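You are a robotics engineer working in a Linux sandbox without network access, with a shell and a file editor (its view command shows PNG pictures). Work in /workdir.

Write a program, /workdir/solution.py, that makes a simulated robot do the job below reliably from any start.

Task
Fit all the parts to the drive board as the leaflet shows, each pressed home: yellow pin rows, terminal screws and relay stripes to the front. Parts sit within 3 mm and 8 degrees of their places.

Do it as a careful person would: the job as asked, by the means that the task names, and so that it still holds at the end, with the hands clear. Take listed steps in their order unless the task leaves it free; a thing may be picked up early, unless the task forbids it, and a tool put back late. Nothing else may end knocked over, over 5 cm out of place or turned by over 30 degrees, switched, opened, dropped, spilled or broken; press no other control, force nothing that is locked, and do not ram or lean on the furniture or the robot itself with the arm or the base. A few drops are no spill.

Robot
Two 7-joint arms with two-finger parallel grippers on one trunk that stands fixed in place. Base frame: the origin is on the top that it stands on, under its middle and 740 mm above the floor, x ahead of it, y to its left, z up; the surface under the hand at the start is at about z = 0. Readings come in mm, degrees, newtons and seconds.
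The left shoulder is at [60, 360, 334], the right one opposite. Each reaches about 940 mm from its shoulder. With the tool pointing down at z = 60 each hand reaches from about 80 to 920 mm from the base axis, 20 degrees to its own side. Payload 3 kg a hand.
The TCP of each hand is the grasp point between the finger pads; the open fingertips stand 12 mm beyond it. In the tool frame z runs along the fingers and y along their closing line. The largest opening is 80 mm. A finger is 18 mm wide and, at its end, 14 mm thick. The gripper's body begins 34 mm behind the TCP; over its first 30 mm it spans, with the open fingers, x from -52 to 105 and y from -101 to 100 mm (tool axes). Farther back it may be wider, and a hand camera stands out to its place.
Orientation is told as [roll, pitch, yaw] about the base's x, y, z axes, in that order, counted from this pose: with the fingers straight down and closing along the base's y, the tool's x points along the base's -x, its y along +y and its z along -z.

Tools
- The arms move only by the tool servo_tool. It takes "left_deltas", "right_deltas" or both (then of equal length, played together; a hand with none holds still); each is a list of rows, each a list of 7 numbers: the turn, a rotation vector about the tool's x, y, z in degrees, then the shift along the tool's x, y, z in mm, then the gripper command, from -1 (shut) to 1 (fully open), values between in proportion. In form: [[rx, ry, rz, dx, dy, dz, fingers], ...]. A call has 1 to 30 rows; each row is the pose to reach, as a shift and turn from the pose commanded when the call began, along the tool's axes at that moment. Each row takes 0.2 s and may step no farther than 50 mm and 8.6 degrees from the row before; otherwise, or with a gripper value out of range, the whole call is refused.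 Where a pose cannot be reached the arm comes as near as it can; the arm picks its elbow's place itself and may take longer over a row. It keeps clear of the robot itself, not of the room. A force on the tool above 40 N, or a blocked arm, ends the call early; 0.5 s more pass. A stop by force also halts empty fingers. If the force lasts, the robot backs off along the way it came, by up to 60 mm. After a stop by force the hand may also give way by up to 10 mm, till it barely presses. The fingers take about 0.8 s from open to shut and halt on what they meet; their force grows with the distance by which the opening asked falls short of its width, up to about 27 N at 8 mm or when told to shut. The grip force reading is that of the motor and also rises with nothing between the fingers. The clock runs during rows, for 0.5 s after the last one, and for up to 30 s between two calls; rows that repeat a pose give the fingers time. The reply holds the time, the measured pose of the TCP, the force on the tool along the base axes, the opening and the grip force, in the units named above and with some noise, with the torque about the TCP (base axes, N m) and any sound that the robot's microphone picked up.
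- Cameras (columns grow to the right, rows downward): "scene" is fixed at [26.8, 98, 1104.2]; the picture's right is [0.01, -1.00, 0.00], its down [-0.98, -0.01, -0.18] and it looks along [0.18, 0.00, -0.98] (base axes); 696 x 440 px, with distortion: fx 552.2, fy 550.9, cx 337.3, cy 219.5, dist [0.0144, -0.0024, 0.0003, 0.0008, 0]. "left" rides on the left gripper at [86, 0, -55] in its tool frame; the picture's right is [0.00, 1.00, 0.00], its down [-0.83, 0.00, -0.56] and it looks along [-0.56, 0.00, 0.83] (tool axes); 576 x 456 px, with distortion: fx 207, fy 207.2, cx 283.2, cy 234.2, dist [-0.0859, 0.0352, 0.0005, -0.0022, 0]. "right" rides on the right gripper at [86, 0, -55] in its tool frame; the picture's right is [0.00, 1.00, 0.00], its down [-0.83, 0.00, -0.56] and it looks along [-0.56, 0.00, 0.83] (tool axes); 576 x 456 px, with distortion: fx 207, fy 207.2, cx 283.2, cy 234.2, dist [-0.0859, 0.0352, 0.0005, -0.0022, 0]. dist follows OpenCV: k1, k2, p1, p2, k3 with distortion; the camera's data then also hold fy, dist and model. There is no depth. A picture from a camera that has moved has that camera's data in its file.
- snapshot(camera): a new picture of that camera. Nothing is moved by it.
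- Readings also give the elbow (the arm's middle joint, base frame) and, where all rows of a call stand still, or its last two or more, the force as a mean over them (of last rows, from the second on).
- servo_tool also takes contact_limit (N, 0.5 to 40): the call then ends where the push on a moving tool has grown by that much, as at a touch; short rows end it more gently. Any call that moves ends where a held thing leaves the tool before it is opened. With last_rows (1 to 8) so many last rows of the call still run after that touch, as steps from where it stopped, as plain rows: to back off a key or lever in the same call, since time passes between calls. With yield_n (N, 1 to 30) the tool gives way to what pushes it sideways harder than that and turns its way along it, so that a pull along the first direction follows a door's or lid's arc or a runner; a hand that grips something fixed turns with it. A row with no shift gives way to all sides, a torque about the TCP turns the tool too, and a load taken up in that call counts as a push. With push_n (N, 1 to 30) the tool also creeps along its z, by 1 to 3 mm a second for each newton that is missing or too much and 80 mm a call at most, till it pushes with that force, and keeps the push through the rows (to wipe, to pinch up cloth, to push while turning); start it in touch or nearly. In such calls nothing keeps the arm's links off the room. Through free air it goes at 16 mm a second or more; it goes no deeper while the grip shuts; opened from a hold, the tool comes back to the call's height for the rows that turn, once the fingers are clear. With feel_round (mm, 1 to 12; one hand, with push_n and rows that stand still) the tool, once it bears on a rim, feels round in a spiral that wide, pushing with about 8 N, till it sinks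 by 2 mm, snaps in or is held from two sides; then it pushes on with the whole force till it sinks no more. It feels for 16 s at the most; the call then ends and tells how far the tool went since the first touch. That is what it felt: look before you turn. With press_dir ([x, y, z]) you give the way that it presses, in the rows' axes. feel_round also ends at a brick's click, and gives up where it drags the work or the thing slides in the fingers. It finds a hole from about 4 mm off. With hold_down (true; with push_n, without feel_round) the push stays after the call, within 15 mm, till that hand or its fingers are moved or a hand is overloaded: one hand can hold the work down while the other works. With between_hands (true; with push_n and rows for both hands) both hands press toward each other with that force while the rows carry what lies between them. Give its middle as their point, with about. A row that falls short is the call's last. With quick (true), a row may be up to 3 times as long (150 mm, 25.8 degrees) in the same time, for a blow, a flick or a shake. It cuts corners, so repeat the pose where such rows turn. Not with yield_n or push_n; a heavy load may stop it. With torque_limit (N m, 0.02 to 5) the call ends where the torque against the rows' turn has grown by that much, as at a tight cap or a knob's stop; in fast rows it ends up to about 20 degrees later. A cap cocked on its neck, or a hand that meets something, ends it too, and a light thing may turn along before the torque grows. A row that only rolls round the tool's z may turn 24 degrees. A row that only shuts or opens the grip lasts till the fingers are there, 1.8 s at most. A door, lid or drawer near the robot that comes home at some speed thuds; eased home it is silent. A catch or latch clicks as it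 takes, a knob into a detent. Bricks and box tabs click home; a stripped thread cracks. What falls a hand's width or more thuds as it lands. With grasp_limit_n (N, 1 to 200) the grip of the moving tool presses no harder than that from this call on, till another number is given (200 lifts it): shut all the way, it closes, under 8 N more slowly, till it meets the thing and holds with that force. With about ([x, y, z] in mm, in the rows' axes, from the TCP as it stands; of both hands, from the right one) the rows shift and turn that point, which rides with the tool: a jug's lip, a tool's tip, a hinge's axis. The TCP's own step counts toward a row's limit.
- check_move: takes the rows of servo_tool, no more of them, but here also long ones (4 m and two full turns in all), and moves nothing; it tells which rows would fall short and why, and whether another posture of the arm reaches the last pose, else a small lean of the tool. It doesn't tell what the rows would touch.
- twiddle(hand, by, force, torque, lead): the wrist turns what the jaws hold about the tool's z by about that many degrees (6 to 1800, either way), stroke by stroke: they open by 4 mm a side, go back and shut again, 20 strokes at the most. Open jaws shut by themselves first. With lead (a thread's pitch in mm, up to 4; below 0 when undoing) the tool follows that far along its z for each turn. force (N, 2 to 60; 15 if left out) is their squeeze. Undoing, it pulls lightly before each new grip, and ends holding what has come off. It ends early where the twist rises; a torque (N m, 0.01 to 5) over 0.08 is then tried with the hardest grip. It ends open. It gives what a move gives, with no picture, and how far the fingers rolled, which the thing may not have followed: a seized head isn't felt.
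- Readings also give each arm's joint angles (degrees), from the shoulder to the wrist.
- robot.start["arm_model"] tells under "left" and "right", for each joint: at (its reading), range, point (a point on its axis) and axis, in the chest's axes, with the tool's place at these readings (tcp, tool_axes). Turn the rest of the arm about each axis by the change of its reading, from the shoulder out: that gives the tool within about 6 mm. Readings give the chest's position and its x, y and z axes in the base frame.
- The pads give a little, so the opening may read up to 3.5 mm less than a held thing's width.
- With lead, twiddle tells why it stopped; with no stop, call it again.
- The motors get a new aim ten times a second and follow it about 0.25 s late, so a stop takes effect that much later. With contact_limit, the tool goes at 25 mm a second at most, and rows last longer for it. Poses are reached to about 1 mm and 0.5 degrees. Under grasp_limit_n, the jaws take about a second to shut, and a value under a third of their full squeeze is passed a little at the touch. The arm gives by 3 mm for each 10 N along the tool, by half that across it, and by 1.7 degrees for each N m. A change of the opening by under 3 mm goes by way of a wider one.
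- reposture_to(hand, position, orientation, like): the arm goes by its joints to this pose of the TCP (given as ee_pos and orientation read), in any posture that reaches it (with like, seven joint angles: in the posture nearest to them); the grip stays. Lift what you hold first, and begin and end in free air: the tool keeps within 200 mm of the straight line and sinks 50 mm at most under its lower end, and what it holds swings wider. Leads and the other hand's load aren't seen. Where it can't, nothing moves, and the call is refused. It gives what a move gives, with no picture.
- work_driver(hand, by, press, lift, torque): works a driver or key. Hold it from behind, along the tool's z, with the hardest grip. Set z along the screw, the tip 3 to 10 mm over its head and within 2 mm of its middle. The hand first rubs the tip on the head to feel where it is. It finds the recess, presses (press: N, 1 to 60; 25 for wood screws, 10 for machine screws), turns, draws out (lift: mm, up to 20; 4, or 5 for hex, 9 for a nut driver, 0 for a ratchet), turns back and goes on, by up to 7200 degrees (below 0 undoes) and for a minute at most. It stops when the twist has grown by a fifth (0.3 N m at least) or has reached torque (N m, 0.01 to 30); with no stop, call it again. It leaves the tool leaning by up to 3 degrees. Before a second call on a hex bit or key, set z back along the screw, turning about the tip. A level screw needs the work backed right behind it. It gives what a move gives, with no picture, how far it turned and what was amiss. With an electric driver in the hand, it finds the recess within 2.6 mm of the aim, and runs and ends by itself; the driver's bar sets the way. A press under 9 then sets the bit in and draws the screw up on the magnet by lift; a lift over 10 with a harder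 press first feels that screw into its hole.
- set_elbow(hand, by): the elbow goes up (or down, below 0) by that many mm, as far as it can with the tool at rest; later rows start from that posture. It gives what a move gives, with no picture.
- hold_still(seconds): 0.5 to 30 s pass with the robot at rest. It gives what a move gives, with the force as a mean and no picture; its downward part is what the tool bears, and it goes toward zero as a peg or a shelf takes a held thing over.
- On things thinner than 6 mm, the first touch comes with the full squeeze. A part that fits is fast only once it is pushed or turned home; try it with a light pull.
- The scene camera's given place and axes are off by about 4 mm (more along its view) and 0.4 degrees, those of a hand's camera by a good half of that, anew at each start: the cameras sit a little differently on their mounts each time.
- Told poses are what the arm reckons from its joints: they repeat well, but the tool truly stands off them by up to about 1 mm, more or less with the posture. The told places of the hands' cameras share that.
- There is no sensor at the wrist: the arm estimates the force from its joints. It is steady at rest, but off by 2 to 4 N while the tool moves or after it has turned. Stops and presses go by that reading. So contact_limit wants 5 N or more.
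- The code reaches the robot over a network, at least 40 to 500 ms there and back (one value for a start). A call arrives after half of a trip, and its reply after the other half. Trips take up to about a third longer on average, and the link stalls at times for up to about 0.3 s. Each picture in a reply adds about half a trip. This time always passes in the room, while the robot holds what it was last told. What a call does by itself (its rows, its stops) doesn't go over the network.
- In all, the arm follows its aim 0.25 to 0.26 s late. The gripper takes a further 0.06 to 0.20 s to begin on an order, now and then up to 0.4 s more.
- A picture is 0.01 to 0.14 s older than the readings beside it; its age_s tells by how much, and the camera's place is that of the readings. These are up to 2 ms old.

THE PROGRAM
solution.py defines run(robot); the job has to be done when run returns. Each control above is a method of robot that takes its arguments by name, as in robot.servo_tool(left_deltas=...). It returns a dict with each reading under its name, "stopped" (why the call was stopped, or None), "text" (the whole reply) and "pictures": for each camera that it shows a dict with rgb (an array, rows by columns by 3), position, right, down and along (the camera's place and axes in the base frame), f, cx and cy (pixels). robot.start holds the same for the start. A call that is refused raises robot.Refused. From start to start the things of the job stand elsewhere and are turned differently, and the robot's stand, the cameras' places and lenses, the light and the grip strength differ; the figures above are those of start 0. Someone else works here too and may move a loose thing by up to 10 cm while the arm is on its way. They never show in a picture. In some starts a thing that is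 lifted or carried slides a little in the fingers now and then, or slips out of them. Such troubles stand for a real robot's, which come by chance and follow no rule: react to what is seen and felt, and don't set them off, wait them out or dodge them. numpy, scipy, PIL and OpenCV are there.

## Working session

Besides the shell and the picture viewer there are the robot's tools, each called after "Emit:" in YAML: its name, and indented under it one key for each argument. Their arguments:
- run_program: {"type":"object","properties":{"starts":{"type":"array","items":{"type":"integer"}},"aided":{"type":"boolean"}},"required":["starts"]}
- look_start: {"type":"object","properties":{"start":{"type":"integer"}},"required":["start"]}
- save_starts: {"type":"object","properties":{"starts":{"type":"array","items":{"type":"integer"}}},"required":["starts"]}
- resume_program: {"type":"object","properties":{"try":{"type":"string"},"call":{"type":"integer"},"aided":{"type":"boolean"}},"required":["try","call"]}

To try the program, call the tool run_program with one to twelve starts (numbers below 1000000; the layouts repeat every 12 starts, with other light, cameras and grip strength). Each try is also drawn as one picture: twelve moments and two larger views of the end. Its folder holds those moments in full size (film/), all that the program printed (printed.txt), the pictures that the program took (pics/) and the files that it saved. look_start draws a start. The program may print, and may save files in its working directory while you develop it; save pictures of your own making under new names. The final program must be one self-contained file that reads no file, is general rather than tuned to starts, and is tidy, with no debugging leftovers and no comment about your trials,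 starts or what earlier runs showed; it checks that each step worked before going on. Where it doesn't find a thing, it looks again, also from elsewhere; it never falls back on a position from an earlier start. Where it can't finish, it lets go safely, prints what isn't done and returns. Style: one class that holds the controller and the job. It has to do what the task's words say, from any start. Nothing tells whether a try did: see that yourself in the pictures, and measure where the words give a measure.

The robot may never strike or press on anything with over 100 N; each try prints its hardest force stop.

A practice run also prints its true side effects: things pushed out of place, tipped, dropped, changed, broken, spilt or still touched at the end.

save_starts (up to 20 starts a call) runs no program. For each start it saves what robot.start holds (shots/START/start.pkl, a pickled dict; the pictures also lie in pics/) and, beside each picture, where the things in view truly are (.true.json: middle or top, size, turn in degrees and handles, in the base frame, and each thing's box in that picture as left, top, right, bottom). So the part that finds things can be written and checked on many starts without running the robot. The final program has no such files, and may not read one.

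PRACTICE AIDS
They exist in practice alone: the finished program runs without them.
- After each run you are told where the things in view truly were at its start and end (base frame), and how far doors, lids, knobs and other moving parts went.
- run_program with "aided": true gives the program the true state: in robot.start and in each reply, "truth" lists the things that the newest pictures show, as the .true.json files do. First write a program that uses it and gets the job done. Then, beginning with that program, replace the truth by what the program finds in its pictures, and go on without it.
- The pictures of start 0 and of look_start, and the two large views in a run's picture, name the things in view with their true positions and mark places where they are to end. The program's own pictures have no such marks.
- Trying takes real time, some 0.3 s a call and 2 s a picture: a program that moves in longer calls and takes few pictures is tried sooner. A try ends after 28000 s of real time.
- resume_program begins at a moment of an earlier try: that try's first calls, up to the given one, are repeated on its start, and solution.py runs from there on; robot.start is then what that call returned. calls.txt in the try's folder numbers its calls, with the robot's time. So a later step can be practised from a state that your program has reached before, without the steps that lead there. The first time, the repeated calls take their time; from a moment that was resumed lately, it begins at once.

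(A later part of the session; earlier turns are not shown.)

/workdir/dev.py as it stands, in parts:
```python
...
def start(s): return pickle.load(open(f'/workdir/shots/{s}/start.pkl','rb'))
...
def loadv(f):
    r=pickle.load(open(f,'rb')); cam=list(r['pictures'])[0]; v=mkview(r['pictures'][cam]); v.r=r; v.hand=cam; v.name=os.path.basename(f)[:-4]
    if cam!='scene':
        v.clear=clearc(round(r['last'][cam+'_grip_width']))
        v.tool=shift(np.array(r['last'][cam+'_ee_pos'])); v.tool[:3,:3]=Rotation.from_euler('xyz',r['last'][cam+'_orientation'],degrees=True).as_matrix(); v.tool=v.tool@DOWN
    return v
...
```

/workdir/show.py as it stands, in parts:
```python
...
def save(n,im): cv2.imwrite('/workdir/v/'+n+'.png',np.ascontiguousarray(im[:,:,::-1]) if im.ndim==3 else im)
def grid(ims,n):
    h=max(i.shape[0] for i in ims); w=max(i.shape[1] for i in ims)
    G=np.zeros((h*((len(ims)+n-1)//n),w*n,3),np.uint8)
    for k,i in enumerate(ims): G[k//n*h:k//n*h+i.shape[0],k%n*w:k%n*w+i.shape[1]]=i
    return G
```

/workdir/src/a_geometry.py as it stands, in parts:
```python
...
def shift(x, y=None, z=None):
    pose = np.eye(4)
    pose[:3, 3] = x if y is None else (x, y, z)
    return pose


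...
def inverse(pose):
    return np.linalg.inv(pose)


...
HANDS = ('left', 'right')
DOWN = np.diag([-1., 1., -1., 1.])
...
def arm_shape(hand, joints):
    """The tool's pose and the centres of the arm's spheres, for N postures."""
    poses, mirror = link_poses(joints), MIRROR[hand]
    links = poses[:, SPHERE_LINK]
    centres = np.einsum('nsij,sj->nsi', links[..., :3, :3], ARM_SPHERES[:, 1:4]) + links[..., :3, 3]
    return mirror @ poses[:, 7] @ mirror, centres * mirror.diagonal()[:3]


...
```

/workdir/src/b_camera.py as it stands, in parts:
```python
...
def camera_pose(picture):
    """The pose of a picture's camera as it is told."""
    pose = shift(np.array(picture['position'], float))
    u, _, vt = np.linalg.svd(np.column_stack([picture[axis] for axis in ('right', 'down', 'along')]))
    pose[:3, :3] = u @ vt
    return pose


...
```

```bash
cd /workdir && cat src/e_vision.py motion0.py
```

```text
# ---------------------------------------------------------------- telling colours apart

HUE_BINS, LIGHT_BINS = 72, 12
HUE_STEP, LIGHT_STEP, DARK = .02, .28, 30.


def hue_of(rgb):
    red, green, blue = np.moveaxis(np.asarray(rgb, np.float32), -1, 0)
    light = red + green + blue + DARK
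    return (red - green) / light, ((red + green) / 2 - blue) / light, np.log(light / DARK)


def colour_bins(rgb):
    a, b, light = hue_of(rgb)
    index = (a / HUE_STEP + HUE_BINS / 2, b / HUE_STEP + HUE_BINS / 2, light / LIGHT_STEP)
    return np.ravel_multi_index([i.astype(int) for i in index], (HUE_BINS, HUE_BINS, LIGHT_BINS), mode='clip')


@functools.cache
def colour_chances():
    """For each of the parts' colours, the chance of every colour bin, from deep shade to full light."""
    a, b, light = np.indices((HUE_BINS, HUE_BINS, LIGHT_BINS)) + .5
    a, b, total = (a - HUE_BINS / 2) * HUE_STEP, (b - HUE_BINS / 2) * HUE_STEP, DARK * np.expm1(light * LIGHT_STEP)
    chances = []
    for rgb in COLOURS.values():
        gain = total / sum(rgb)
        mean_a, mean_b, _ = hue_of(gain[..., None] * rgb)
        spread = .025 + .13 * np.hypot(mean_a, mean_b) + 1 / (total + DARK)
        beyond = np.maximum(np.abs(np.log(gain / .45)) - .9, 0) / .4
        chance = np.exp(-((a - mean_a) ** 2 + (b - mean_b) ** 2) / spread ** 2 / 2 - beyond ** 2 / 2) / spread ** 2
        chances.append(chance.ravel() / chance.sum())
    return np.array(chances, np.float32)


def colour_evidence(rgb, surroundings):
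    """For each of the parts' colours, how much likelier every pixel is that colour than its surroundings."""
    counts = np.bincount(colour_bins(surroundings), minlength=HUE_BINS ** 2 * LIGHT_BINS).astype(np.float32)
    counts = ndimage.gaussian_filter(counts.reshape(HUE_BINS, HUE_BINS, LIGHT_BINS), (1, 1, .8)).ravel()
    bins, rare = colour_bins(rgb), 3e-5
    return np.clip(np.log((colour_chances()[:, bins] + rare) / (counts[bins] / (counts.sum() + 1) + 2 * rare)), -2, 2)


# ---------------------------------------------------------------- finding a part's pose

PATCH_STEP = .42


def cast(patch, pose, low, high, depth):
    """Draws boxes of a frame into the patch's depths; returns the number of the face at each pixel, or -1."""
    to_boxes = (inverse(pose) @ patch.pose).astype(np.float32)
    corners = carry(inverse(to_boxes), (low + high)[:, None] / 2 + CORNERS * (high - low)[:, None] / 2)
    pixels = corners[..., :2] / np.maximum(corners[..., 2:], 1e-3) * patch.focal + patch.half
    frames = np.clip(np.c_[pixels.min(1), pixels.max(1) + 1], 0, len(depth)).astype(int)
    inverted = 1 / (np.tensordot(to_boxes[:3, :3], patch.rays, 1) + np.float32(1e-9))
    low, high = ((bound - to_boxes[:3, 3]).astype(np.float32)[..., None, None] for bound in (low, high))
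    faces = np.full(depth.shape, -1)
    for index, (x0, y0, x1, y1) in enumerate(frames):
        if x0 < x1 and y0 < y1:
            a, b = low[index] * inverted[:, y0:y1, x0:x1], high[index] * inverted[:, y0:y1, x0:x1]
            enters = np.minimum(a, b)
            enter = enters.max(0)
            hit = (enter < np.minimum(np.maximum(a, b).min(0), depth[y0:y1, x0:x1])) & (enter > 0)
            np.copyto(depth[y0:y1, x0:x1], enter, where=hit)
            np.copyto(faces[y0:y1, x0:x1], 3 * index + np.where(enters[2] == enter, 2, enters[1] == enter), where=hit)
    return faces


def patch_of(view, middle, radius, others):
    """What a view shows round a point, as if the camera were aimed at it, with the depth of known boxes."""
    along = middle - view.pose[:3, 3]
    distance, half = np.linalg.norm(along), int(radius / PATCH_STEP)
    right = unit(np.cross(view.pose[:3, :3] @ (.3, 1, 0), along))
    patch = Record(pose=view.pose.copy(), half=half, focal=distance / PATCH_STEP)
    patch.pose[:3, :3] = np.column_stack([right, np.cross(unit(along), right), unit(along)])
    rows, columns = (np.indices((2 * half + 1,) * 2) - half) / patch.focal
    patch.rays = np.array([columns, rows, np.ones_like(rows)], np.float32)
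    pixels = project(view, carry(patch.pose, np.moveaxis(patch.rays, 0, -1)))
    patch.rgb = cv2.remap(view.rgb, pixels.astype(np.float32), None, cv2.INTER_CUBIC, borderMode=cv2.BORDER_REPLICATE)
    patch.valid = in_sight(view, pixels)
    patch.tone = np.sqrt(patch.rgb + np.float32(12))
    patch.softness = max(.5, .7 / np.linalg.norm(pixels[half, half] - pixels[half, half + 1]))
    wide = project(view, carry(patch.pose, np.moveaxis(patch.rays[:, ::2, ::2], 0, -1) * (1.5, 1.5, 1)))
    ring = (np.hypot(rows, columns)[::2, ::2] * patch.focal > .55 * half) & in_sight(view, wide)
    patch.evidence = colour_evidence(blurred(patch.rgb, .7), sample(view.rgb, wide)[ring]) * patch.valid
    patch.depth = np.full(rows.shape, 1e4, np.float32)
    patch.regions = np.zeros(rows.shape, int)
    for pose, size in zip(*others):
        faces = cast(patch, pose, -size[None], size[None], patch.depth)
        patch.regions[faces >= 0] = faces[faces >= 0] + patch.regions.max() + 1
    patch.regions = np.unique(patch.regions, return_inverse=True)[1].reshape(rows.shape)
    return patch


def blurred(image, spread):
    return cv2.GaussianBlur(image, None, spread)


def colour_scores(model, rotations, middles, patches, maps):
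    """For many poses of a part, the evidence of its colours where it would be seen."""
    scores, spots = 0., (model.spots - model.middle).T
    for patch, evidence in zip(patches, maps):
        axes, away = patch.pose[:3, :3].astype(np.float32), (middles - patch.pose[:3, 3]).astype(np.float32)
        local = (axes.T @ rotations) @ spots + (away @ axes)[..., None]
        scale = np.float32(patch.focal) / local[:, 2]
        column, row = (np.clip(local[:, i] * scale + (patch.half + .5), 0, 2 * patch.half).astype(int) for i in (0, 1))
        pixel = row * len(patch.depth) + column
        sight = (np.einsum('nij,ni->nj', rotations, away) @ SIGHTS.T).argmin(1)
        shown = model.shown[sight] * (local[:, 2] < patch.depth.take(pixel) + 2)
        scores = scores + dot(shown, evidence.take(model.spot_colours * patch.depth.size + pixel))
    return scores / len(patches)


def likely_poses(model, patches, middle, random, count=5):
    """The poses near a point that best explain the colours seen, found among all ways to lie."""
    rests = [np.eye(4)] + [turn(axis, angle) for axis, angle in ((X, 90), (X, -90), (Y, 90), (Y, -90), (X, 180))]
    rotations = np.array([(turn(Z, yaw) @ rest)[:3, :3] for rest in rests for yaw in range(0, 360, 15)])
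    rotations = np.concatenate([rotations, Rotation.random(160, random).as_matrix()]).astype(np.float32)
    middles = np.tile(middle, (len(rotations), 1))
    for stage, (reach, swing, kept) in enumerate(((2, 10, 100), (1.2, 7, 40), (.8, 4, 20), (.4, 2.5, count))):
        maps = [np.array([blurred(layer, reach / PATCH_STEP * .6) for layer in patch.evidence]) for patch in patches]
        if stage == 0:
            spots = middle + random.uniform(-8, 8, (600, 3))
            scores = colour_scores(model, rotations[random.integers(len(rotations), size=600)], spots, patches, maps)
            middles[:] = np.median(spots[np.argsort(-scores)[:12]], 0)
        tries = max(4, 500 // len(rotations))
        for _ in range(4):
            steps = random.normal(size=(len(rotations), tries, 6)) * random.uniform(.3, 1, (len(rotations), tries, 1))
            steps[:, 0] = 0
            turns = Rotation.from_rotvec(steps.reshape(-1, 6)[:, :3] * swing, degrees=True).as_matrix()
            rotations = turns.astype(np.float32) @ rotations.repeat(tries, 0)
            middles = (middles[:, None] + steps[..., 3:] * reach).reshape(-1, 3)
            scores = colour_scores(model, rotations, middles, patches, maps)
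            best = scores.reshape(-1, tries).argmax(1) + np.arange(0, len(scores), tries)
            rotations, middles, scores = rotations[best], middles[best], scores[best]
        order = np.argsort(-scores)
        alike = np.einsum('aij,bij->ab', rotations[order], rotations[order]) > 1 + 2 * np.cos(np.radians(20))
        order = order[~np.tril(alike, -1).any(1)][:kept]
        rotations, middles = rotations[order], middles[order]
    poses = np.tile(np.eye(4), (len(middles), 1, 1))
    poses[:, :3, :3], poses[:, :3, 3] = rotations, middles - rotations @ model.middle
    return poses


def painted(patch, regions):
    """The patch as it would look with these regions, each in the smoothly changing tone that it shows."""
    cell, count = 5, regions.max() + 1
    rims = cv2.morphologyEx(regions.astype(np.uint8), cv2.MORPH_GRADIENT, np.ones((3, 3), np.uint8)) > 0
    cells = np.arange(len(regions)) // cell
    size = cells[-1] + 1
    slots = ((cells[:, None] * size + cells) * count + regions).ravel()
    weights = (np.where(rims, .15, 1.) * patch.valid + 1e-4).ravel()
    sums = [np.bincount(slots, weights * values, size * size * count) for values in (*patch.tone.reshape(-1, 3).T, 1)]
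    sums = [blurred(layer.reshape(size, size, count).astype(np.float32), 1.3).ravel()[slots] for layer in sums]
    return (np.stack(sums[:3], -1) / sums[3][:, None]).reshape(patch.tone.shape)


def drawn(model, pose, patch):
    """The part's colour at each pixel (or -1), the depths, and the patch's regions with the part in it."""
    depth = patch.depth + np.float32(1.5)
    faces = cast(patch, pose, model.low, model.high, depth)
    kinds = np.unique(model.colours, return_inverse=True)[1]
    regions = np.where(faces < 0, patch.regions, patch.regions.max() + 1 + 3 * kinds[faces // 3] + faces % 3)
    return np.where(faces < 0, -1, model.colours[faces // 3]), depth, regions


def aligned(model, pose, patches, spreads=(2.2,) * 3 + (1.3,) * 4 + (.7,) * 4, doubt=(30,) * 3 + (10,) * 3):
    """Moves a pose till the part's edges lie on those seen. The doubt holds it back, along the part's axes."""
    moved, hold = np.zeros(6), np.diag(1 / np.square(doubt))
    for spread in spreads:
        curvature, slope = hold.copy(), -hold @ moved
        for patch in patches:
            colours, depth, regions = drawn(model, pose, patch)
            guess = blurred(painted(patch, regions), np.hypot(spread, patch.softness))
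            window = np.ones((2 * int(spread + patch.softness + .8) + 1,) * 2, np.uint8)
            nearest = cv2.erode(np.where(colours < 0, np.float32(1e5), depth), window)
            used = (nearest < cv2.erode(patch.depth, window) + 1.5) & patch.valid
            if used.sum() < 50:
                continue
            miss = (blurred(patch.tone, spread) - guess)[used]
            across, down = (cv2.Sobel(guess, -1, *way, scale=1 / 8)[used] for way in ((1, 0), (0, 1)))
            rays, distance = patch.rays[:, used].T, nearest[used][:, None]
            to_part = shift(-model.middle) @ inverse(pose) @ patch.pose
            pull = np.stack([-across, -down, across * rays[:, :1] + down * rays[:, 1:2]], -1)
            pull = (pull * (patch.focal / distance)[..., None]) @ to_part[:3, :3].T
            arms = np.radians(carry(to_part, rays * distance))[:, None]
            rates = np.concatenate([np.cross(arms, pull), pull], -1)
            squares = dot(miss, miss)
            weights = 1 / (squares + 4 * np.median(squares) + .5 * (dot(across, across) + dot(down, down)) + .01)
            weighted = (rates * weights[:, None, None] / 30).reshape(-1, 6).T
            curvature += weighted @ rates.reshape(-1, 6)
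            slope += weighted @ miss.ravel() * 1.6
        step = np.linalg.solve(curvature, slope)
        step /= max(1, np.abs(step / (5, 5, 5, 1, 1, 1)).max())
        moved += step
        pose = pose @ shift(model.middle) @ nudge(step) @ shift(-model.middle)
    return pose


def judged(model, pose, patches):
    """How well a pose explains the patches: by its edges, by its colours, and both together."""
    edges = colour = area = 0.
    for patch in patches:
        colours, _, regions = drawn(model, pose, patch)
        seen = blurred(patch.tone, .7)
        misses = [seen - blurred(painted(patch, r), np.hypot(.7, patch.softness)) for r in (patch.regions, regions)]
        without, with_part = (np.log(dot(miss, miss) + .3) for miss in misses)
        edges += (without - with_part)[patch.valid].sum()
        shown = (colours >= 0) & patch.valid
        colour += np.take_along_axis(patch.evidence, colours[None], 0)[0][shown].sum()
        area += shown.sum()
    return Record(model=model, pose=pose, edges=edges / (area + 50), colour=colour / (area + 50),
                  score=(edges + colour) * PATCH_STEP ** 2 / len(patches))
PARK = np.array([0., -15., 0., 85., 0., 110., 0.])
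JOINT_REACH = np.radians([800., 800., 550., 550., 280., 280., 130.])
class Base:
    def __init__(self, robot):
        self.robot = robot
        self.reading = robot.start
        self.opening = {hand: 80. for hand in HANDS}
        self.load = {hand: boxes_of([]) for hand in HANDS}
        self.random = np.random.default_rng(0)
        self.aim={h:self.tool(h) for h in HANDS}
    def call(self, name, **arguments):
        t=time.time()
        reply = getattr(self.robot, name)(**arguments)
        if 'time' in reply:
            self.reading = L = reply
            h=arguments.get('hand') or ('left' if 'left_deltas' in arguments else 'right')
            log(name,h,L[h+'_ee_pos'],L[h+'_orientation'],L[h+'_joint angles'],'F',L[h+'_force'],'w',L[h+'_grip_width'],L[h+'_grasp_force'],L['stopped'],'t',L['time'],round(time.time()-t,2),{k:v for k,v in L.items() if not k.startswith(('left','right','chest','stop','hardest')) and k not in('text','time','truth','pictures')} or '', ('dq',(self.joints(h)-arguments['like']).round(1)) if 'like' in arguments else '')
        return reply
    def tool(self, hand):
        pose = shift(np.array(self.reading[hand + '_ee_pos']))
        pose[:3, :3] = Rotation.from_euler('xyz', self.reading[hand + '_orientation'], degrees=True).as_matrix()
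        return pose @ DOWN
    def joints(self, hand):
        return np.array(self.reading[hand + '_joint angles'], float)
    def slide(self, hand, *goals, step=25., rest=0, **options):
        back, rows, last = inverse(self.aim[hand]), [], np.zeros(6)
        for goal in goals:
            move = back @ goal
            row = np.r_[rotation_vector(move), move[:3, 3]]
            count = max(1, np.linalg.norm((row - last)[:3]) / 6, np.linalg.norm((row - last)[3:]) / step)
            rows += list(np.linspace(last, row, int(np.ceil(count)) + 1)[1:])
            last = row
        rows = [[*map(float, row), self.opening[hand] / 40 - 1] for row in rows + [last] * rest]
        r=self.call('servo_tool', **{hand + '_deltas': rows}, **options)
        self.aim[hand]=self.tool(hand) if r['stopped'] or 'push_n' in options else goals[-1]
        return r
    def slack(self, hand, joints, room):
        other = HANDS[hand == 'left']
        other_tool, other_centres = (a[0] for a in arm_shape(other, self.joints(other)))
        other_hand = joined(HAND_BODY, finger_boxes(self.opening[other]))
        room = joined(room, (other_tool @ other_hand[0], other_hand[1] + 10))
        tools, centres = arm_shape(hand, joints)
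        riding = joined(HAND_BODY, finger_boxes(self.opening[hand]), self.load[hand])
        moving = SPHERE_LINK >= 1
        arm = sphere_gaps(centres[:, moving], SPHERE_RADIUS[moving], room).min((1, 2))
        squares = dot(centres, centres)[..., None] + dot(other_centres, other_centres) - 2 * centres @ other_centres.T
        arms = (np.sqrt(squares) - SPHERE_RADIUS[:, None] - SPHERE_RADIUS).min((1, 2))
        in_tool = np.einsum('nij,nsi->nsj', tools[:, :3, :3], other_centres - tools[:, None, :3, 3])
        arms = np.minimum(arms, sphere_gaps(in_tool, SPHERE_RADIUS, riding).min((1, 2)))
        return np.min([arm - 12, arms - 20, own_gap(tools, centres, riding) - 8, tool_gap(tools, riding, room) - 8], 0)
    def route(self, hand, goal, room):
        start = self.joints(hand)
        ends = np.array([start, goal])
        tight = np.minimum(self.slack(hand, ends, room), 0) - .5
        def free(a, b):
            way = np.linspace(a, b, int(np.linalg.norm((b - a) * JOINT_REACH) / 8) + 2)
            for part in (way[4::8], way):
                if len(part):
                    away = np.linalg.norm((part[:, None] - ends) * JOINT_REACH, axis=-1)
                    if (self.slack(hand, part, room) < np.minimum(0, (tight + away / 25).min(1))).any():
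                        return False
            return True
        if free(start, goal):
            return [goal]
        trees = [[[start]], [[goal]]]
        for attempt in range(500):
            mine, other = trees[attempt % 2], trees[1 - attempt % 2]
            share = self.random.dirichlet((1, 1, 1))
            aim = share @ [start, goal, PARK] + self.random.normal(size=7) * min(50, 5 + attempt / 3)
            aim = np.clip(aim, JOINT_LOW + 6, JOINT_HIGH - 6)
            branch = min(mine, key=lambda way: np.linalg.norm((way[-1] - aim) * JOINT_REACH))
            for share in (1, .5, .2):
                node = branch[-1] + share * (aim - branch[-1])
                if free(branch[-1], node):
                    break
            else:
                continue
            mine.append(branch + [node])
            twin = min(other, key=lambda way: np.linalg.norm((way[-1] - node) * JOINT_REACH))
            if free(node, twin[-1]):
                way = (mine[-1] + twin[::-1])[::-1 if attempt % 2 else 1]
                short, at = [], 0
                while at < len(way) - 1:
                    at = next(k for k in range(len(way) - 1, at, -1) if k == at + 1 or free(way[at], way[k]))
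                    short.append(way[at])
                return short
        return None
    def travel(self, hand, goal, room):
        way = self.route(hand, goal, room)
        if way is None:
            log('no route'); return False
        last = self.joints(hand)
        for node in way:
            pieces = int(np.abs((node - last) * [1,1,1,1,1,1,.6]).max() // 75) + 1
            for joints in np.linspace(last, node, pieces + 1)[1:]:
                pose = arm_shape(hand, joints)[0][0]
                angles = Rotation.from_matrix((pose @ DOWN)[:3, :3]).as_euler('xyz', degrees=True)
                try:
                    reply = self.call('reposture_to', hand=hand, position=pose[:3, 3].tolist(), orientation=angles.tolist(), like=joints.tolist())
                except self.robot.Refused as e:
                    log('REFUSED',self.joints(hand),joints,0,e); return False
                self.aim[hand]=self.tool(hand)
                if reply['stopped']:
                    return False
            last = node
        return True
import time,pickle
np.set_printoptions(suppress=True,precision=2,linewidth=200)
LOG=open('log.txt','w')
def log(*a): print(*a,file=LOG,flush=True)
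def snap(b,c,name,**kw):
    r=b.robot.snapshot(camera=c); r['last']={k:v for k,v in b.reading.items() if k not in('pictures',)}; r.update(kw)
    pickle.dump(r,open(name+'.pkl','wb')); return r
def truth_room(things,wall,dx=0):
    B=[FIXED_PARTS,boxes_of([(-500,1500,-1500,1500,-100,0),(-1000,1500,wall,wall+100,-100,2000),(760+dx,900,-1500,1500,-100,2000),(-110,95,-42,42,0,110),(-110,-50,-30,30,0,1500),(235+dx,405+dx,wall-550,wall-266,0,6),(245+dx,395+dx,wall-540,wall-276,0,33),(450+dx,700,wall-1270,wall-835,0,270),(230+dx,340+dx,wall-1300,wall-885,0,120)])]
    for t in things:
        s=np.array(t['size'])/2
        if t['tilt']>20: s[:2]=s.max()*1.3
        B.append(boxes_of([(-s[0],s[0],-s[1],s[1],0,t['foot_top_z'][1])],shift(*t['centre'][:2],0)@turn(Z,t['yaw'])))
    return joined(*B)
def best_posture(b,hand,T,room,need=-4):
    Q=postures(hand,T,margin=4)
    if not len(Q): return None
    s=b.slack(hand,Q,room)
    if s.max()<need: return None
    c=np.linalg.norm(Q-b.joints(hand),axis=1)+.5*np.linalg.norm((Q-PARK)[:,[0,2,4]],axis=1)+(np.maximum(0,15-joint_room(Q))**2).sum(1)+1e4*(s<need)+10*np.maximum(0,35-own_gap(*arm_shape(hand,Q),hand_boxes(40)))
    return Q[c.argmin()]
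```

```bash
cd /workdir && cat dev.py tr.py show.py mk.sh e5.py && for i in 0 1 2 3; do python3 tr.py $i; done
```

```text
import os; os.environ["OMP_NUM_THREADS"]=os.environ["OPENBLAS_NUM_THREADS"]="1"
import glob,pickle,time,sys,json,os
for _f in sorted(glob.glob('/workdir/src/*.py')): exec(compile(open(_f).read(),_f,'exec'))
from show import *
np.set_printoptions(suppress=True,precision=2,linewidth=200,legacy="1.25")
_L={}
def mkview(p):
    k=(p['f'],p['cx'],p['cy'])
    if k not in _L:
        _L[k]=lens_of(p); _L[k].clear=clear_of_hand(_L[k],80) if p['f']==207 else np.ones(p['rgb'].shape[:2],np.uint8)
    return Record(rgb=p['rgb'],pose=camera_pose(p),told=camera_pose(p),lens=_L[k],clear=_L[k].clear)
def start(s): return pickle.load(open(f'/workdir/shots/{s}/start.pkl','rb'))
def closeup(v,c,half=20,n=256,up=Z):
    "virtual pinhole view aimed at c"
    c=np.array(c,float); d=unit(c-v.pose[:3,3]); r=unit(np.cross(d,up)); u=np.cross(d,r)
    g=np.linspace(-half,half,n)
    return cv2.remap(v.rgb,project(v,c+g[None,:,None]*r+g[:,None,None]*u).astype(np.float32),None,cv2.INTER_CUBIC)
def loadv(f):
    r=pickle.load(open(f,'rb')); cam=list(r['pictures'])[0]; v=mkview(r['pictures'][cam]); v.r=r; v.hand=cam; v.name=os.path.basename(f)[:-4]
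    if cam!='scene':
        v.clear=clearc(round(r['last'][cam+'_grip_width']))
        v.tool=shift(np.array(r['last'][cam+'_ee_pos'])); v.tool[:3,:3]=Rotation.from_euler('xyz',r['last'][cam+'_orientation'],degrees=True).as_matrix(); v.tool=v.tool@DOWN
    return v
def views(pat): return [loadv(f) for f in sorted(glob.glob(pat+'.pkl'))]
def calviews(pat,sub):
    V=views(pat+sub); c=pickle.load(open(pat+'.cal','rb'))
    for v in V: v.pose=c['poses'].get(v.name,shift(-c['b'])@v.pose@c['mount'])
    return V
def ortho(V,o,ex,ey,u0,u1,v0,v1,S,tick=5,gamma=.6,fingers=True):
    us=np.arange(u0,u1,S); vs=np.arange(v1,v0,-S)
    P=np.array(o)+us[None,:,None]*np.array(ex)+vs[:,None,None]*np.array(ey)
    acc=0;W=1e-9
    for v in V:
        px=project(v,P); res=np.minimum(np.linalg.norm(np.gradient(px,axis=0),axis=-1),np.linalg.norm(np.gradient(px,axis=1),axis=-1))/S
        w=(inside(v,px,2)&~(fingers&(px[...,1]>285)&(abs(px[...,0]-283)>70))&(px[...,1]<405))*res**3
        acc=acc+cv2.remap(v.rgb,px.astype(np.float32),None,cv2.INTER_CUBIC)*w[...,None]; W=W+w[...,None]
    im=(255*(acc/W/255)**gamma).astype(np.uint8)
    for u in np.arange(np.ceil(u0/tick)*tick,u1,tick):
        x=int(round((u-u0)/S)); big=abs(u/tick)%(4 if tick==5 else 5)<.01; im[:10 if big else 5,x:x+1]=(255,255,0); im[-5:,x:x+1]=(255,255,0)
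        if big: cv2.putText(im,'%g'%u,(x-8,22),0,.4,(255,255,0)); im[::8,x:x+1]=(255,0,255)
    for w in np.arange(np.ceil(v0/tick)*tick,v1,tick):
        y=int(round((v1-w)/S)); big=abs(w/tick)%(4 if tick==5 else 5)<.01; im[y:y+1,:10 if big else 5]=(255,255,0); im[y:y+1,-5:]=(255,255,0)
        if big: cv2.putText(im,'%g'%w,(12,y+4),0,.4,(255,255,0)); im[y:y+1,::8]=(255,0,255)
    return im
def sheet(name,items,n=300,cols=6):
    ims=[]
    for pat,sub,half in items:
        for v in calviews('runs/008_start'+pat,sub):
            im=closeup(v,v.r['thing']['centre'],half,n).astype(float); im=(255*np.clip(im/np.percentile(im,99.5),0,1)**.7).astype(np.uint8); cv2.putText(im,v.name[-8:],(2,14),0,.5,(255,255,0)); ims.append(im)
    save(name,grid(ims,cols))
def overlay(model,pose,patch,k=3,n=None):
    im=patch.rgb.astype(float); im=(255*np.clip(im/max(np.percentile(im,99.5),1),0,1)**.7).astype(np.uint8); im=cv2.resize(im,None,fx=k,fy=k,interpolation=cv2.INTER_CUBIC)
    N=len(im); p=Record(pose=patch.pose,half=(N-1)/2,focal=patch.focal*k); r,c=(np.indices((N,N))-p.half)/p.focal; p.rays=np.array([c,r,1+0*r],np.float32)
    f=cast(p,pose,model.low,model.high,cv2.resize(patch.depth,(N,N),interpolation=cv2.INTER_NEAREST)+np.float32(1.5))
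    e=(f!=np.roll(f,1,0))|(f!=np.roll(f,1,1)); im[e]=im[e]*.4+np.array([0,153,153]); 
    return cv2.resize(im,(n,n),interpolation=cv2.INTER_AREA) if n else im
SETS=[('12/right',4),('12/right',8),('12/right',9),('12/right',11),('12/right',12),('12/right',0),('3/left',1),('3/left',2),('3/right',5),('3/right',14),('6/left',1),('6/left',0)]
def yt(P): return np.degrees([np.arctan2(P[1,0],P[0,0]),np.arccos(np.clip(P[2,2],-1,1))])
@functools.cache
def clearc(w): return clear_of_hand([l for k,l in _L.items() if k[0]==207][0],w)
def stack(V,P):
    I=[];M=[]
    for v in V:
        px=project(v,P); I.append(sample(v.rgb,px)); M.append(in_sight(v,px))
    return np.array(I),np.array(M)
import json,sys
def truth(s):
    out=[]
    for c in ('scene','left','right'):
        for t in json.load(open(f'/workdir/shots/{s}/pics/000_{c}.true.json'))['things']:
            if not any(o['name']==t['name'] and o['centre']==t['centre'] for o in out): out.append(t)
    return out
if __name__=='__main__':
    for s in sys.argv[1:]:
        print(s,'; '.join(f"{t['name'].split()[0][:3]}{t['name'].split()[-1][:3]} {[int(x) for x in t['centre']]} {int(t['yaw'])} {t['tilt']}" for t in truth(s)))
import pickle,sys,cv2,numpy as np
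def load(f):
    r=pickle.load(open(f,'rb'))
    return list(r['pictures'].values())[0] if 'pictures' in r else r
def up(im,k=2,flip=True):
    if flip: im=im[::-1,::-1]
    return cv2.resize(np.ascontiguousarray(im),None,fx=k,fy=k,interpolation=cv2.INTER_CUBIC)
def save(n,im): cv2.imwrite('/workdir/v/'+n+'.png',np.ascontiguousarray(im[:,:,::-1]) if im.ndim==3 else im)
def grid(ims,n):
    h=max(i.shape[0] for i in ims); w=max(i.shape[1] for i in ims)
    G=np.zeros((h*((len(ims)+n-1)//n),w*n,3),np.uint8)
    for k,i in enumerate(ims): G[k//n*h:k//n*h+i.shape[0],k%n*w:k%n*w+i.shape[1]]=i
    return G
cat src/a_geometry.py src/b_camera.py motion0.py "$1" > solution.py
WALL=[550,550,550,550,800,650,750,700,750,650,650,650]
def run(robot):
    b=Base(robot)
    L=int(np.argmin([np.linalg.norm(np.array(p)-robot.start['left_ee_pos']) for p in LP]))
    wall=WALL[L]; dx=-50*(L in(4,7))
    room=joined(truth_room([],wall,dx),boxes_of([(400,700,-1000,wall-200,0,265)]))
    def sn(c,n):
        r=robot.snapshot(camera=c); r['last']={k:v for k,v in b.reading.items() if k not in('pictures',)}; pickle.dump(r,open(n+'.pkl','wb'))
    pickle.dump(robot.start,open('start.pk','wb'))
    for h in HANDS: b.travel(h,PARK,room); b.opening[h]=0; b.slide(h,b.aim[h])
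    for c in HANDS+('scene',): sn(c,'park_'+c)
    n=0
    for h in ('right','left'):
        for x,y in [(x,y) for y in (wall-900,wall-650,wall-400,wall-150) for x in (150,380,600)]:
            if (h=='left')!=(y<60): continue
            cand=[]
            for yaw in range(0,360,45):
                T=shift(x+dx,y,370)@turn(Z,yaw)@turn(Y,-17)@DOWN@shift(-CAMERA[:3,3])
                q=best_posture(b,h,T,room,5)
                if q is not None: cand.append((np.linalg.norm(q-b.joints(h))+(np.maximum(0,20-joint_room(q))**2).sum(),q))
            if cand and b.travel(h,min(cand,key=lambda c:c[0])[1],room): sn(h,'high_%02d'%n); n+=1
        b.travel(h,PARK,room)
LP= [[570.5, 270.8, 277.8], [479.3, 392.7, 284.4], [464.0, 412.8, 307.7], [520.5, 425.0, 293.1], [66.2, 667.6, 344.4], [364.7, 505.1, 259.8], [453.8, 507.6, 355.7], [409.4, 459.2, 256.7], [331.2, 394.4, 306.2], [343.7, 525.8, 292.4], [337.6, 486.0, 320.7], [446.7, 528.0, 355.6]]
0 blumod [225, 228, 20] -19 5; purmod [417, 501, 5] 83 0; whimod [194, 424, 6] -70 0; redmod [445, 360, 11] 20 0; greplu [214, 157, 6] 84 90; redmod [442, 452, 11] -8 0; greplu [256, -167, 10] -68 0; redmod [418, 19, 11] 131 0; greplu [149, 106, 10] 160 0; oraplu [185, -167, 10] 58 0; blarel [428, -65, 23] -90 0; blarel [426, -244, 18] -82 0; redfus [290, -275, 2] 140 87; blufus [475, -54, 2] -94 87; yelfus [417, 45, 2] 43 87; lealea [584, 209, 133] -87 0
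1 blumod [431, 295, 7] -100 0; purmod [352, 391, 19] 164 0; whimod [416, 85, 9] -12 16; redmod [455, 416, 11] 18 0; greplu [138, 27, 10] -34 0; redmod [398, 517, 11] -117 0; greplu [397, -133, 10] 74 0; redmod [454, 485, 11] 167 0; greplu [281, -264, 10] -93 0; oraplu [264, -222, 10] 16 0; blarel [390, 7, 24] -13 0; blarel [323, -108, 23] 86 0; redfus [141, 94, 2] 47 87; blufus [408, -96, 2] 79 87; yelfus [434, 183, 2] -115 87; lealea [587, 79, 133] -95 0
2 blumod [398, 294, 10] -22 15; purmod [246, 453, 19] 159 0; whimod [193, 300, 6] 138 0; redmod [440, 379, 8] 133 123; greplu [478, -123, 10] 10 0; redmod [421, 474, 11] -36 0; greplu [221, -270, 10] -49 0; redmod [336, 522, 11] 9 0; greplu [83, -65, 10] 7 0; oraplu [449, 62, 10] -92 0; blarel [398, -25, 12] 1 90; blarel [382, -132, 23] 89 0; redfus [461, 21, 2] -50 87; blufus [412, 191, 6] 10 90; yelfus [287, -14, 2] 40 87; modpad [320, 402, 7] -90 0
3 blumod [336, 431, 12] 99 38; purmod [314, 333, 5] 55 180; whimod [286, 344, 6] 164 0; redmod [392, 302, 11] -144 0; greplu [188, -162, 10] 76 0; redmod [189, 214, 11] -177 0; greplu [143, -47, 10] 70 0; redmod [423, 204, 11] 33 0; greplu [449, -92, 10] -146 0; oraplu [506, -193, 10] 99 0; blarel [392, 13, 24] -32 0; blarel [376, -122, 23] 90 0; redfus [319, -31, 2] -157 87; blufus [452, -135, 2] -20 87; yelfus [140, 57, 2] 169 87; lealea [605, 88, 133] -98 0
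```

View /workdir/start0/pics/000_scene.png

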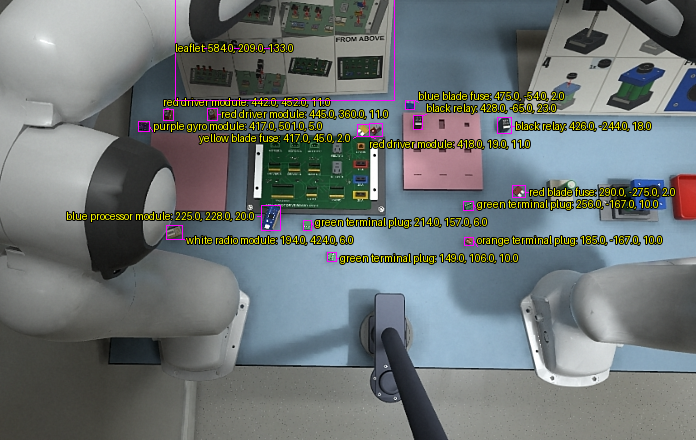

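```bash
cd /workdir && for i in 4 5 6 7 8 9 10 11; do python3 tr.py $i; done; ls runs/011_start40; cat > /tmp/a.py <<'E'
from dev import *
ims=[]
for s in (36,40,43,45):
    ims.append(loadv(f'runs/011_start{s}/park_scene.pkl').rgb)
save('a',grid(ims,2))
E
cp /tmp/a.py a.py; python3 a.py
```

```text
4 blumod [189, 699, 21] 167 0; purmod [127, 614, 5] -168 0; whimod [385, 678, 6] -174 0; redmod [378, 545, 11] 135 0; greplu [271, -31, 10] 5 0; redmod [150, 448, 11] -93 0; greplu [403, 409, 10] 36 0; redmod [125, 544, 11] 39 0; greplu [479, 195, 10] 144 0; oraplu [415, 259, 10] 45 0; blarel [291, 221, 12] -169 90; blarel [311, 119, 23] 93 0; redfus [160, 161, 2] 9 87; blufus [36, 98, 2] -45 87; yelfus [406, 314, 2] -134 87; lealea [504, -245, 133] -90 0
5 blumod [350, 458, 21] -14 0; whimod [198, 277, 6] -31 0; redmod [419, 597, 11] -91 0; greplu [185, -171, 10] 23 0; redmod [447, 417, 11] -25 0; greplu [252, 99, 16] -120 0; redmod [452, 519, 11] -8 0; greplu [408, -112, 10] 140 0; oraplu [440, 20, 10] 14 0; blarel [342, 102, 24] -101 0; blarel [336, -47, 23] 86 0; redfus [402, 30, 2] 133 87; blufus [446, -48, 2] 97 87; yelfus [154, 83, 2] 134 87; lealea [586, 161, 133] -92 0; modpad [320, 502, 7] -90 0
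6 blumod [443, 633, 7] -4 0; purmod [305, 584, 19] 21 0; greplu [401, 217, 16] -173 0; redmod [241, 737, 4] -180 71; greplu [460, 248, 10] -111 0; redmod [395, 469, 17] -99 0; greplu [87, 225, 10] 123 0; oraplu [417, 182, 10] 74 0; blarel [346, 94, 23] -91 0; blarel [346, 42, 23] 89 0; redfus [383, 115, 2] 81 87; blufus [456, 148, 2] -160 87; yelfus [411, 337, 6] 171 90; lealea [620, 291, 133] -95 0; slopad [290, 43, 8] -91 0; modpad [320, 602, 7] -90 0
7 purmod [410, 472, 5] 142 0; redmod [366, 526, 11] 97 0; greplu [449, -76, 10] 166 0; redmod [297, 498, 25] -137 0; greplu [149, 256, 10] -135 0; redmod [229, 593, 25] -38 0; greplu [228, -105, 10] -116 0; oraplu [379, 324, 10] -49 0; blarel [353, 90, 23] -92 0; blarel [351, 39, 23] 88 0; redfus [42, 218, 2] 44 87; blufus [198, 148, 8] 151 87; yelfus [128, -65, 2] 31 87; lealea [520, 198, 133] -93 0; modpad [275, 540, 7] -88 0; slopad [295, 40, 8] -92 0
8 blumod [146, 647, 7] 129 0; purmod [197, 419, 5] -83 0; whimod [228, 575, 6] -16 0; redmod [382, 742, -2] -180 170; greplu [358, -43, 10] 130 0; redmod [205, 515, 11] 106 0; greplu [457, 113, 10] 156 0; redmod [297, 564, 25] -117 0; greplu [171, 10, 10] 81 0; oraplu [454, 43, 10] 52 0; blarel [358, 202, 24] 97 0; blarel [376, 78, 23] 90 0; redfus [178, 179, 2] -4 87; blufus [438, 275, 2] 120 87; yelfus [133, -41, 2] 50 87; lealea [608, 351, 133] -94 0
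9 blumod [456, 445, 7] -126 0; purmod [260, 606, 5] -158 0; whimod [555, 458, 6] 116 0; redmod [334, 397, 11] -79 0; greplu [468, -58, 10] 24 0; redmod [395, 635, 7] 85 90; greplu [249, 87, 10] 110 0; redmod [248, 398, 11] -89 0; greplu [479, 141, 10] 87 0; oraplu [310, 87, 10] 168 0; blarel [376, 30, 23] -90 0; blarel [413, -146, 18] -91 0; redfus [214, 187, 2] -84 87; blufus [108, 19, 2] 176 87; yelfus [178, 205, 2] -150 87; modpad [320, 502, 7] -90 0
10 blumod [454, 364, 7] -80 0; purmod [429, 437, 5] 172 0; whimod [150, 225, 6] -70 0; redmod [455, 558, 11] -147 0; greplu [337, -144, 10] -109 0; redmod [440, 246, 11] 151 0; greplu [270, 106, 16] -105 0; redmod [360, 602, 7] 15 105; greplu [429, -174, 10] -6 0; oraplu [177, -172, 10] -140 0; blarel [444, 169, 18] -41 0; blarel [376, -22, 23] 90 0; redfus [458, 3, 2] 173 87; blufus [376, -144, 2] -25 87; yelfus [118, 95, 2] -20 87; modpad [303, 492, 7] -86 0
11 blumod [180, 213, 7] -29 0; redmod [305, 393, 11] 30 0; greplu [434, 214, 10] -173 0; redmod [442, 586, 11] 0 0; greplu [157, -34, 10] -125 0; redmod [328, 611, 11] -1 0; greplu [205, -67, 10] -9 0; oraplu [171, -96, 10] 84 0; blarel [381, 110, 24] -56 0; blarel [376, -22, 23] 90 0; redfus [455, 12, 2] 78 87; blufus [454, 171, 2] 55 87; yelfus [201, -148, 2] 162 87; lealea [617, 288, 133] -93 0; slopad [320, -22, 8] -90 0; modpad [320, 502, 7] -90 0
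calls.txt
film
film.png
high_00.pkl
high_01.pkl
high_02.pkl
high_03.pkl
high_04.pkl
high_05.pkl
log.txt
park_left.pkl
park_right.pkl
park_scene.pkl
pics
printed.txt
solution.py
start.pk
```

View /workdir/v/a.png

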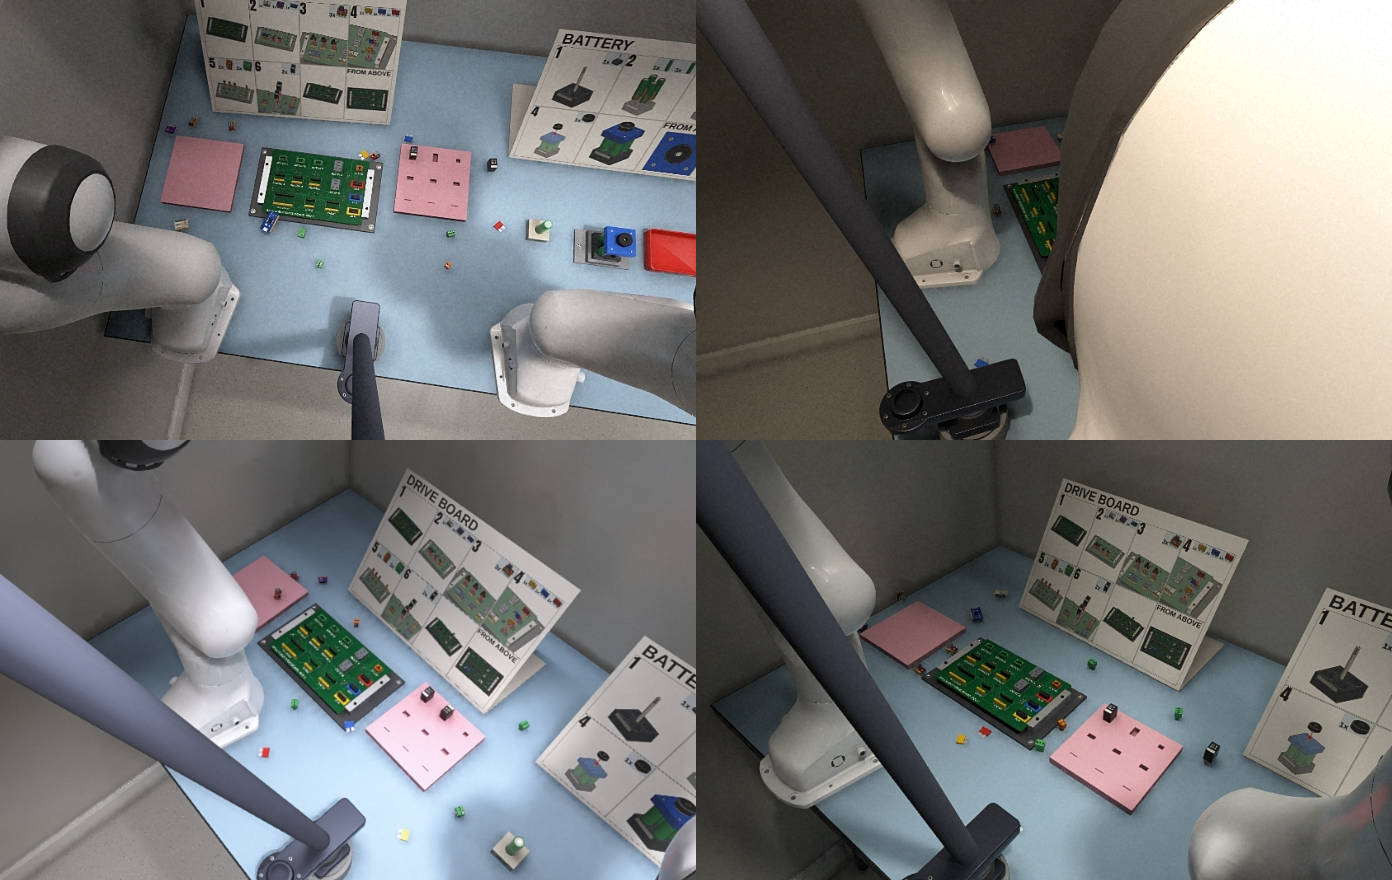

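```bash
cd /workdir
ls shots; cat > a.py <<'E'
from dev import *
ims=[]
for s in sorted(map(int,os.listdir('shots'))):
    st=start(s)
    o=[]
    for h in HANDS:
        T=shift(np.array(st[h+'_ee_pos'])); T[:3,:3]=Rotation.from_euler('xyz',st[h+'_orientation'],degrees=True).as_matrix(); T=T@DOWN
        p=st['pictures'][h]; o+=[T[:3,3].round(),(inverse(T)@camera_pose(p))[:3,3].round(1),p['f']]
    print(s,*o,np.round(st['pictures']['scene']['position']))
    ims.append(cv2.resize(st['pictures']['left']['rgb'],None,fx=.55,fy=.55,interpolation=cv2.INTER_AREA))
save('a',grid(ims,4))
print(arm_shape('left',np.array([0., -15., 0., 85., 0., 110., 0.]))[0])
E
python3 a.py
```

```text
0
1
10
11
12
16
18
2
20
3
32
4
5
6
7
8
9
0 [570. 271. 278.] [ 84.8  -0.4 -54.3] 207.0 [ 553. -250.  350.] [ 86.4   0.3 -53.7] 207.0 [  27.   98. 1104.]
1 [479. 393. 284.] [ 84.4  -0.4 -53.9] 207.0 [484. -22. 267.] [ 86.3   0.3 -53.5] 207.0 [-100.    5.  889.]
2 [464. 413. 308.] [ 85.    0.7 -53.9] 207.0 [ 593. -112.  294.] [ 86.3  -0.7 -53.7] 207.0 [ -86.   69. 1076.]
3 [520. 425. 293.] [ 85.1   0.2 -54. ] 207.0 [571. -25. 276.] [ 86.4  -0.3 -53.7] 207.0 [-148. -320.  878.]
4 [ 66. 668. 344.] [ 85.2  -0.9 -54.1] 207.0 [639.  28. 318.] [ 86.3   1.1 -53.4] 207.0 [-110.   34.  890.]
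5 [365. 505. 260.] [ 85.9  -0.8 -53.9] 207.0 [553. 106. 317.] [ 85.5   0.8 -53.4] 207.0 [  65.  -20. 1022.]
6 [454. 508. 356.] [ 86.3   0.4 -54.3] 207.0 [530.  83. 260.] [ 85.1  -0.6 -53.7] 207.0 [-42. -44. 890.]
7 [409. 459. 257.] [ 85.6   1.  -54.3] 207.0 [557.  63. 281.] [ 85.6  -0.8 -53.7] 207.0 [ -76.   74. 1051.]
8 [331. 394. 306.] [ 84.5  -0.2 -54.1] 207.0 [518.   8. 309.] [ 86.6  -0.3 -53.4] 207.0 [ -80. -396.  653.]
9 [344. 526. 292.] [ 86.9  -0.1 -54.1] 207.0 [485.   6. 339.] [ 84.7   0.1 -53.7] 207.0 [-134. -328.  734.]
10 [338. 486. 321.] [ 85.5   0.7 -54.5] 207.0 [552.  11. 264.] [ 85.4  -0.6 -53.5] 207.0 [-288. -359. 1236.]
11 [447. 528. 356.] [ 85.6   0.6 -54.1] 207.0 [546.  53. 262.] [ 85.5  -0.8 -53.7] 207.0 [-195. -338.  738.]
12 [589. 334. 347.] [ 84.8   0.4 -53.8] 207.0 [ 624. -252.  282.] [ 86.4  -0.1 -53.4] 207.0 [-117. -206. 1391.]
16 [ 66. 668. 354.] [ 85.5  -1.  -53.7] 207.0 [550. 104. 329.] [ 85.9   0.8 -53.2] 207.0 [-107.   28.  888.]
18 [437. 510. 322.] [ 85.1  -1.  -53.9] 207.0 [557.  49. 274.] [ 86.    0.9 -53.4] 207.0 [   9.  119. 1021.]
20 [419. 543. 356.] [ 86.1  -0.7 -53.9] 207.0 [583.  44. 341.] [ 85.4   0.9 -53.1] 207.0 [  26.  119. 1061.]
32 [345. 429. 282.] [ 85.3   0.7 -53.9] 207.0 [485.   2. 295.] [ 85.7  -0.7 -53.2] 207.0 [-205. -304.  671.]
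[[[ -1.     0.    -0.   478.53]
  [  0.     1.     0.   360.  ]
  [  0.     0.    -1.   662.45]
  [  0.     0.     0.     1.  ]]]
```

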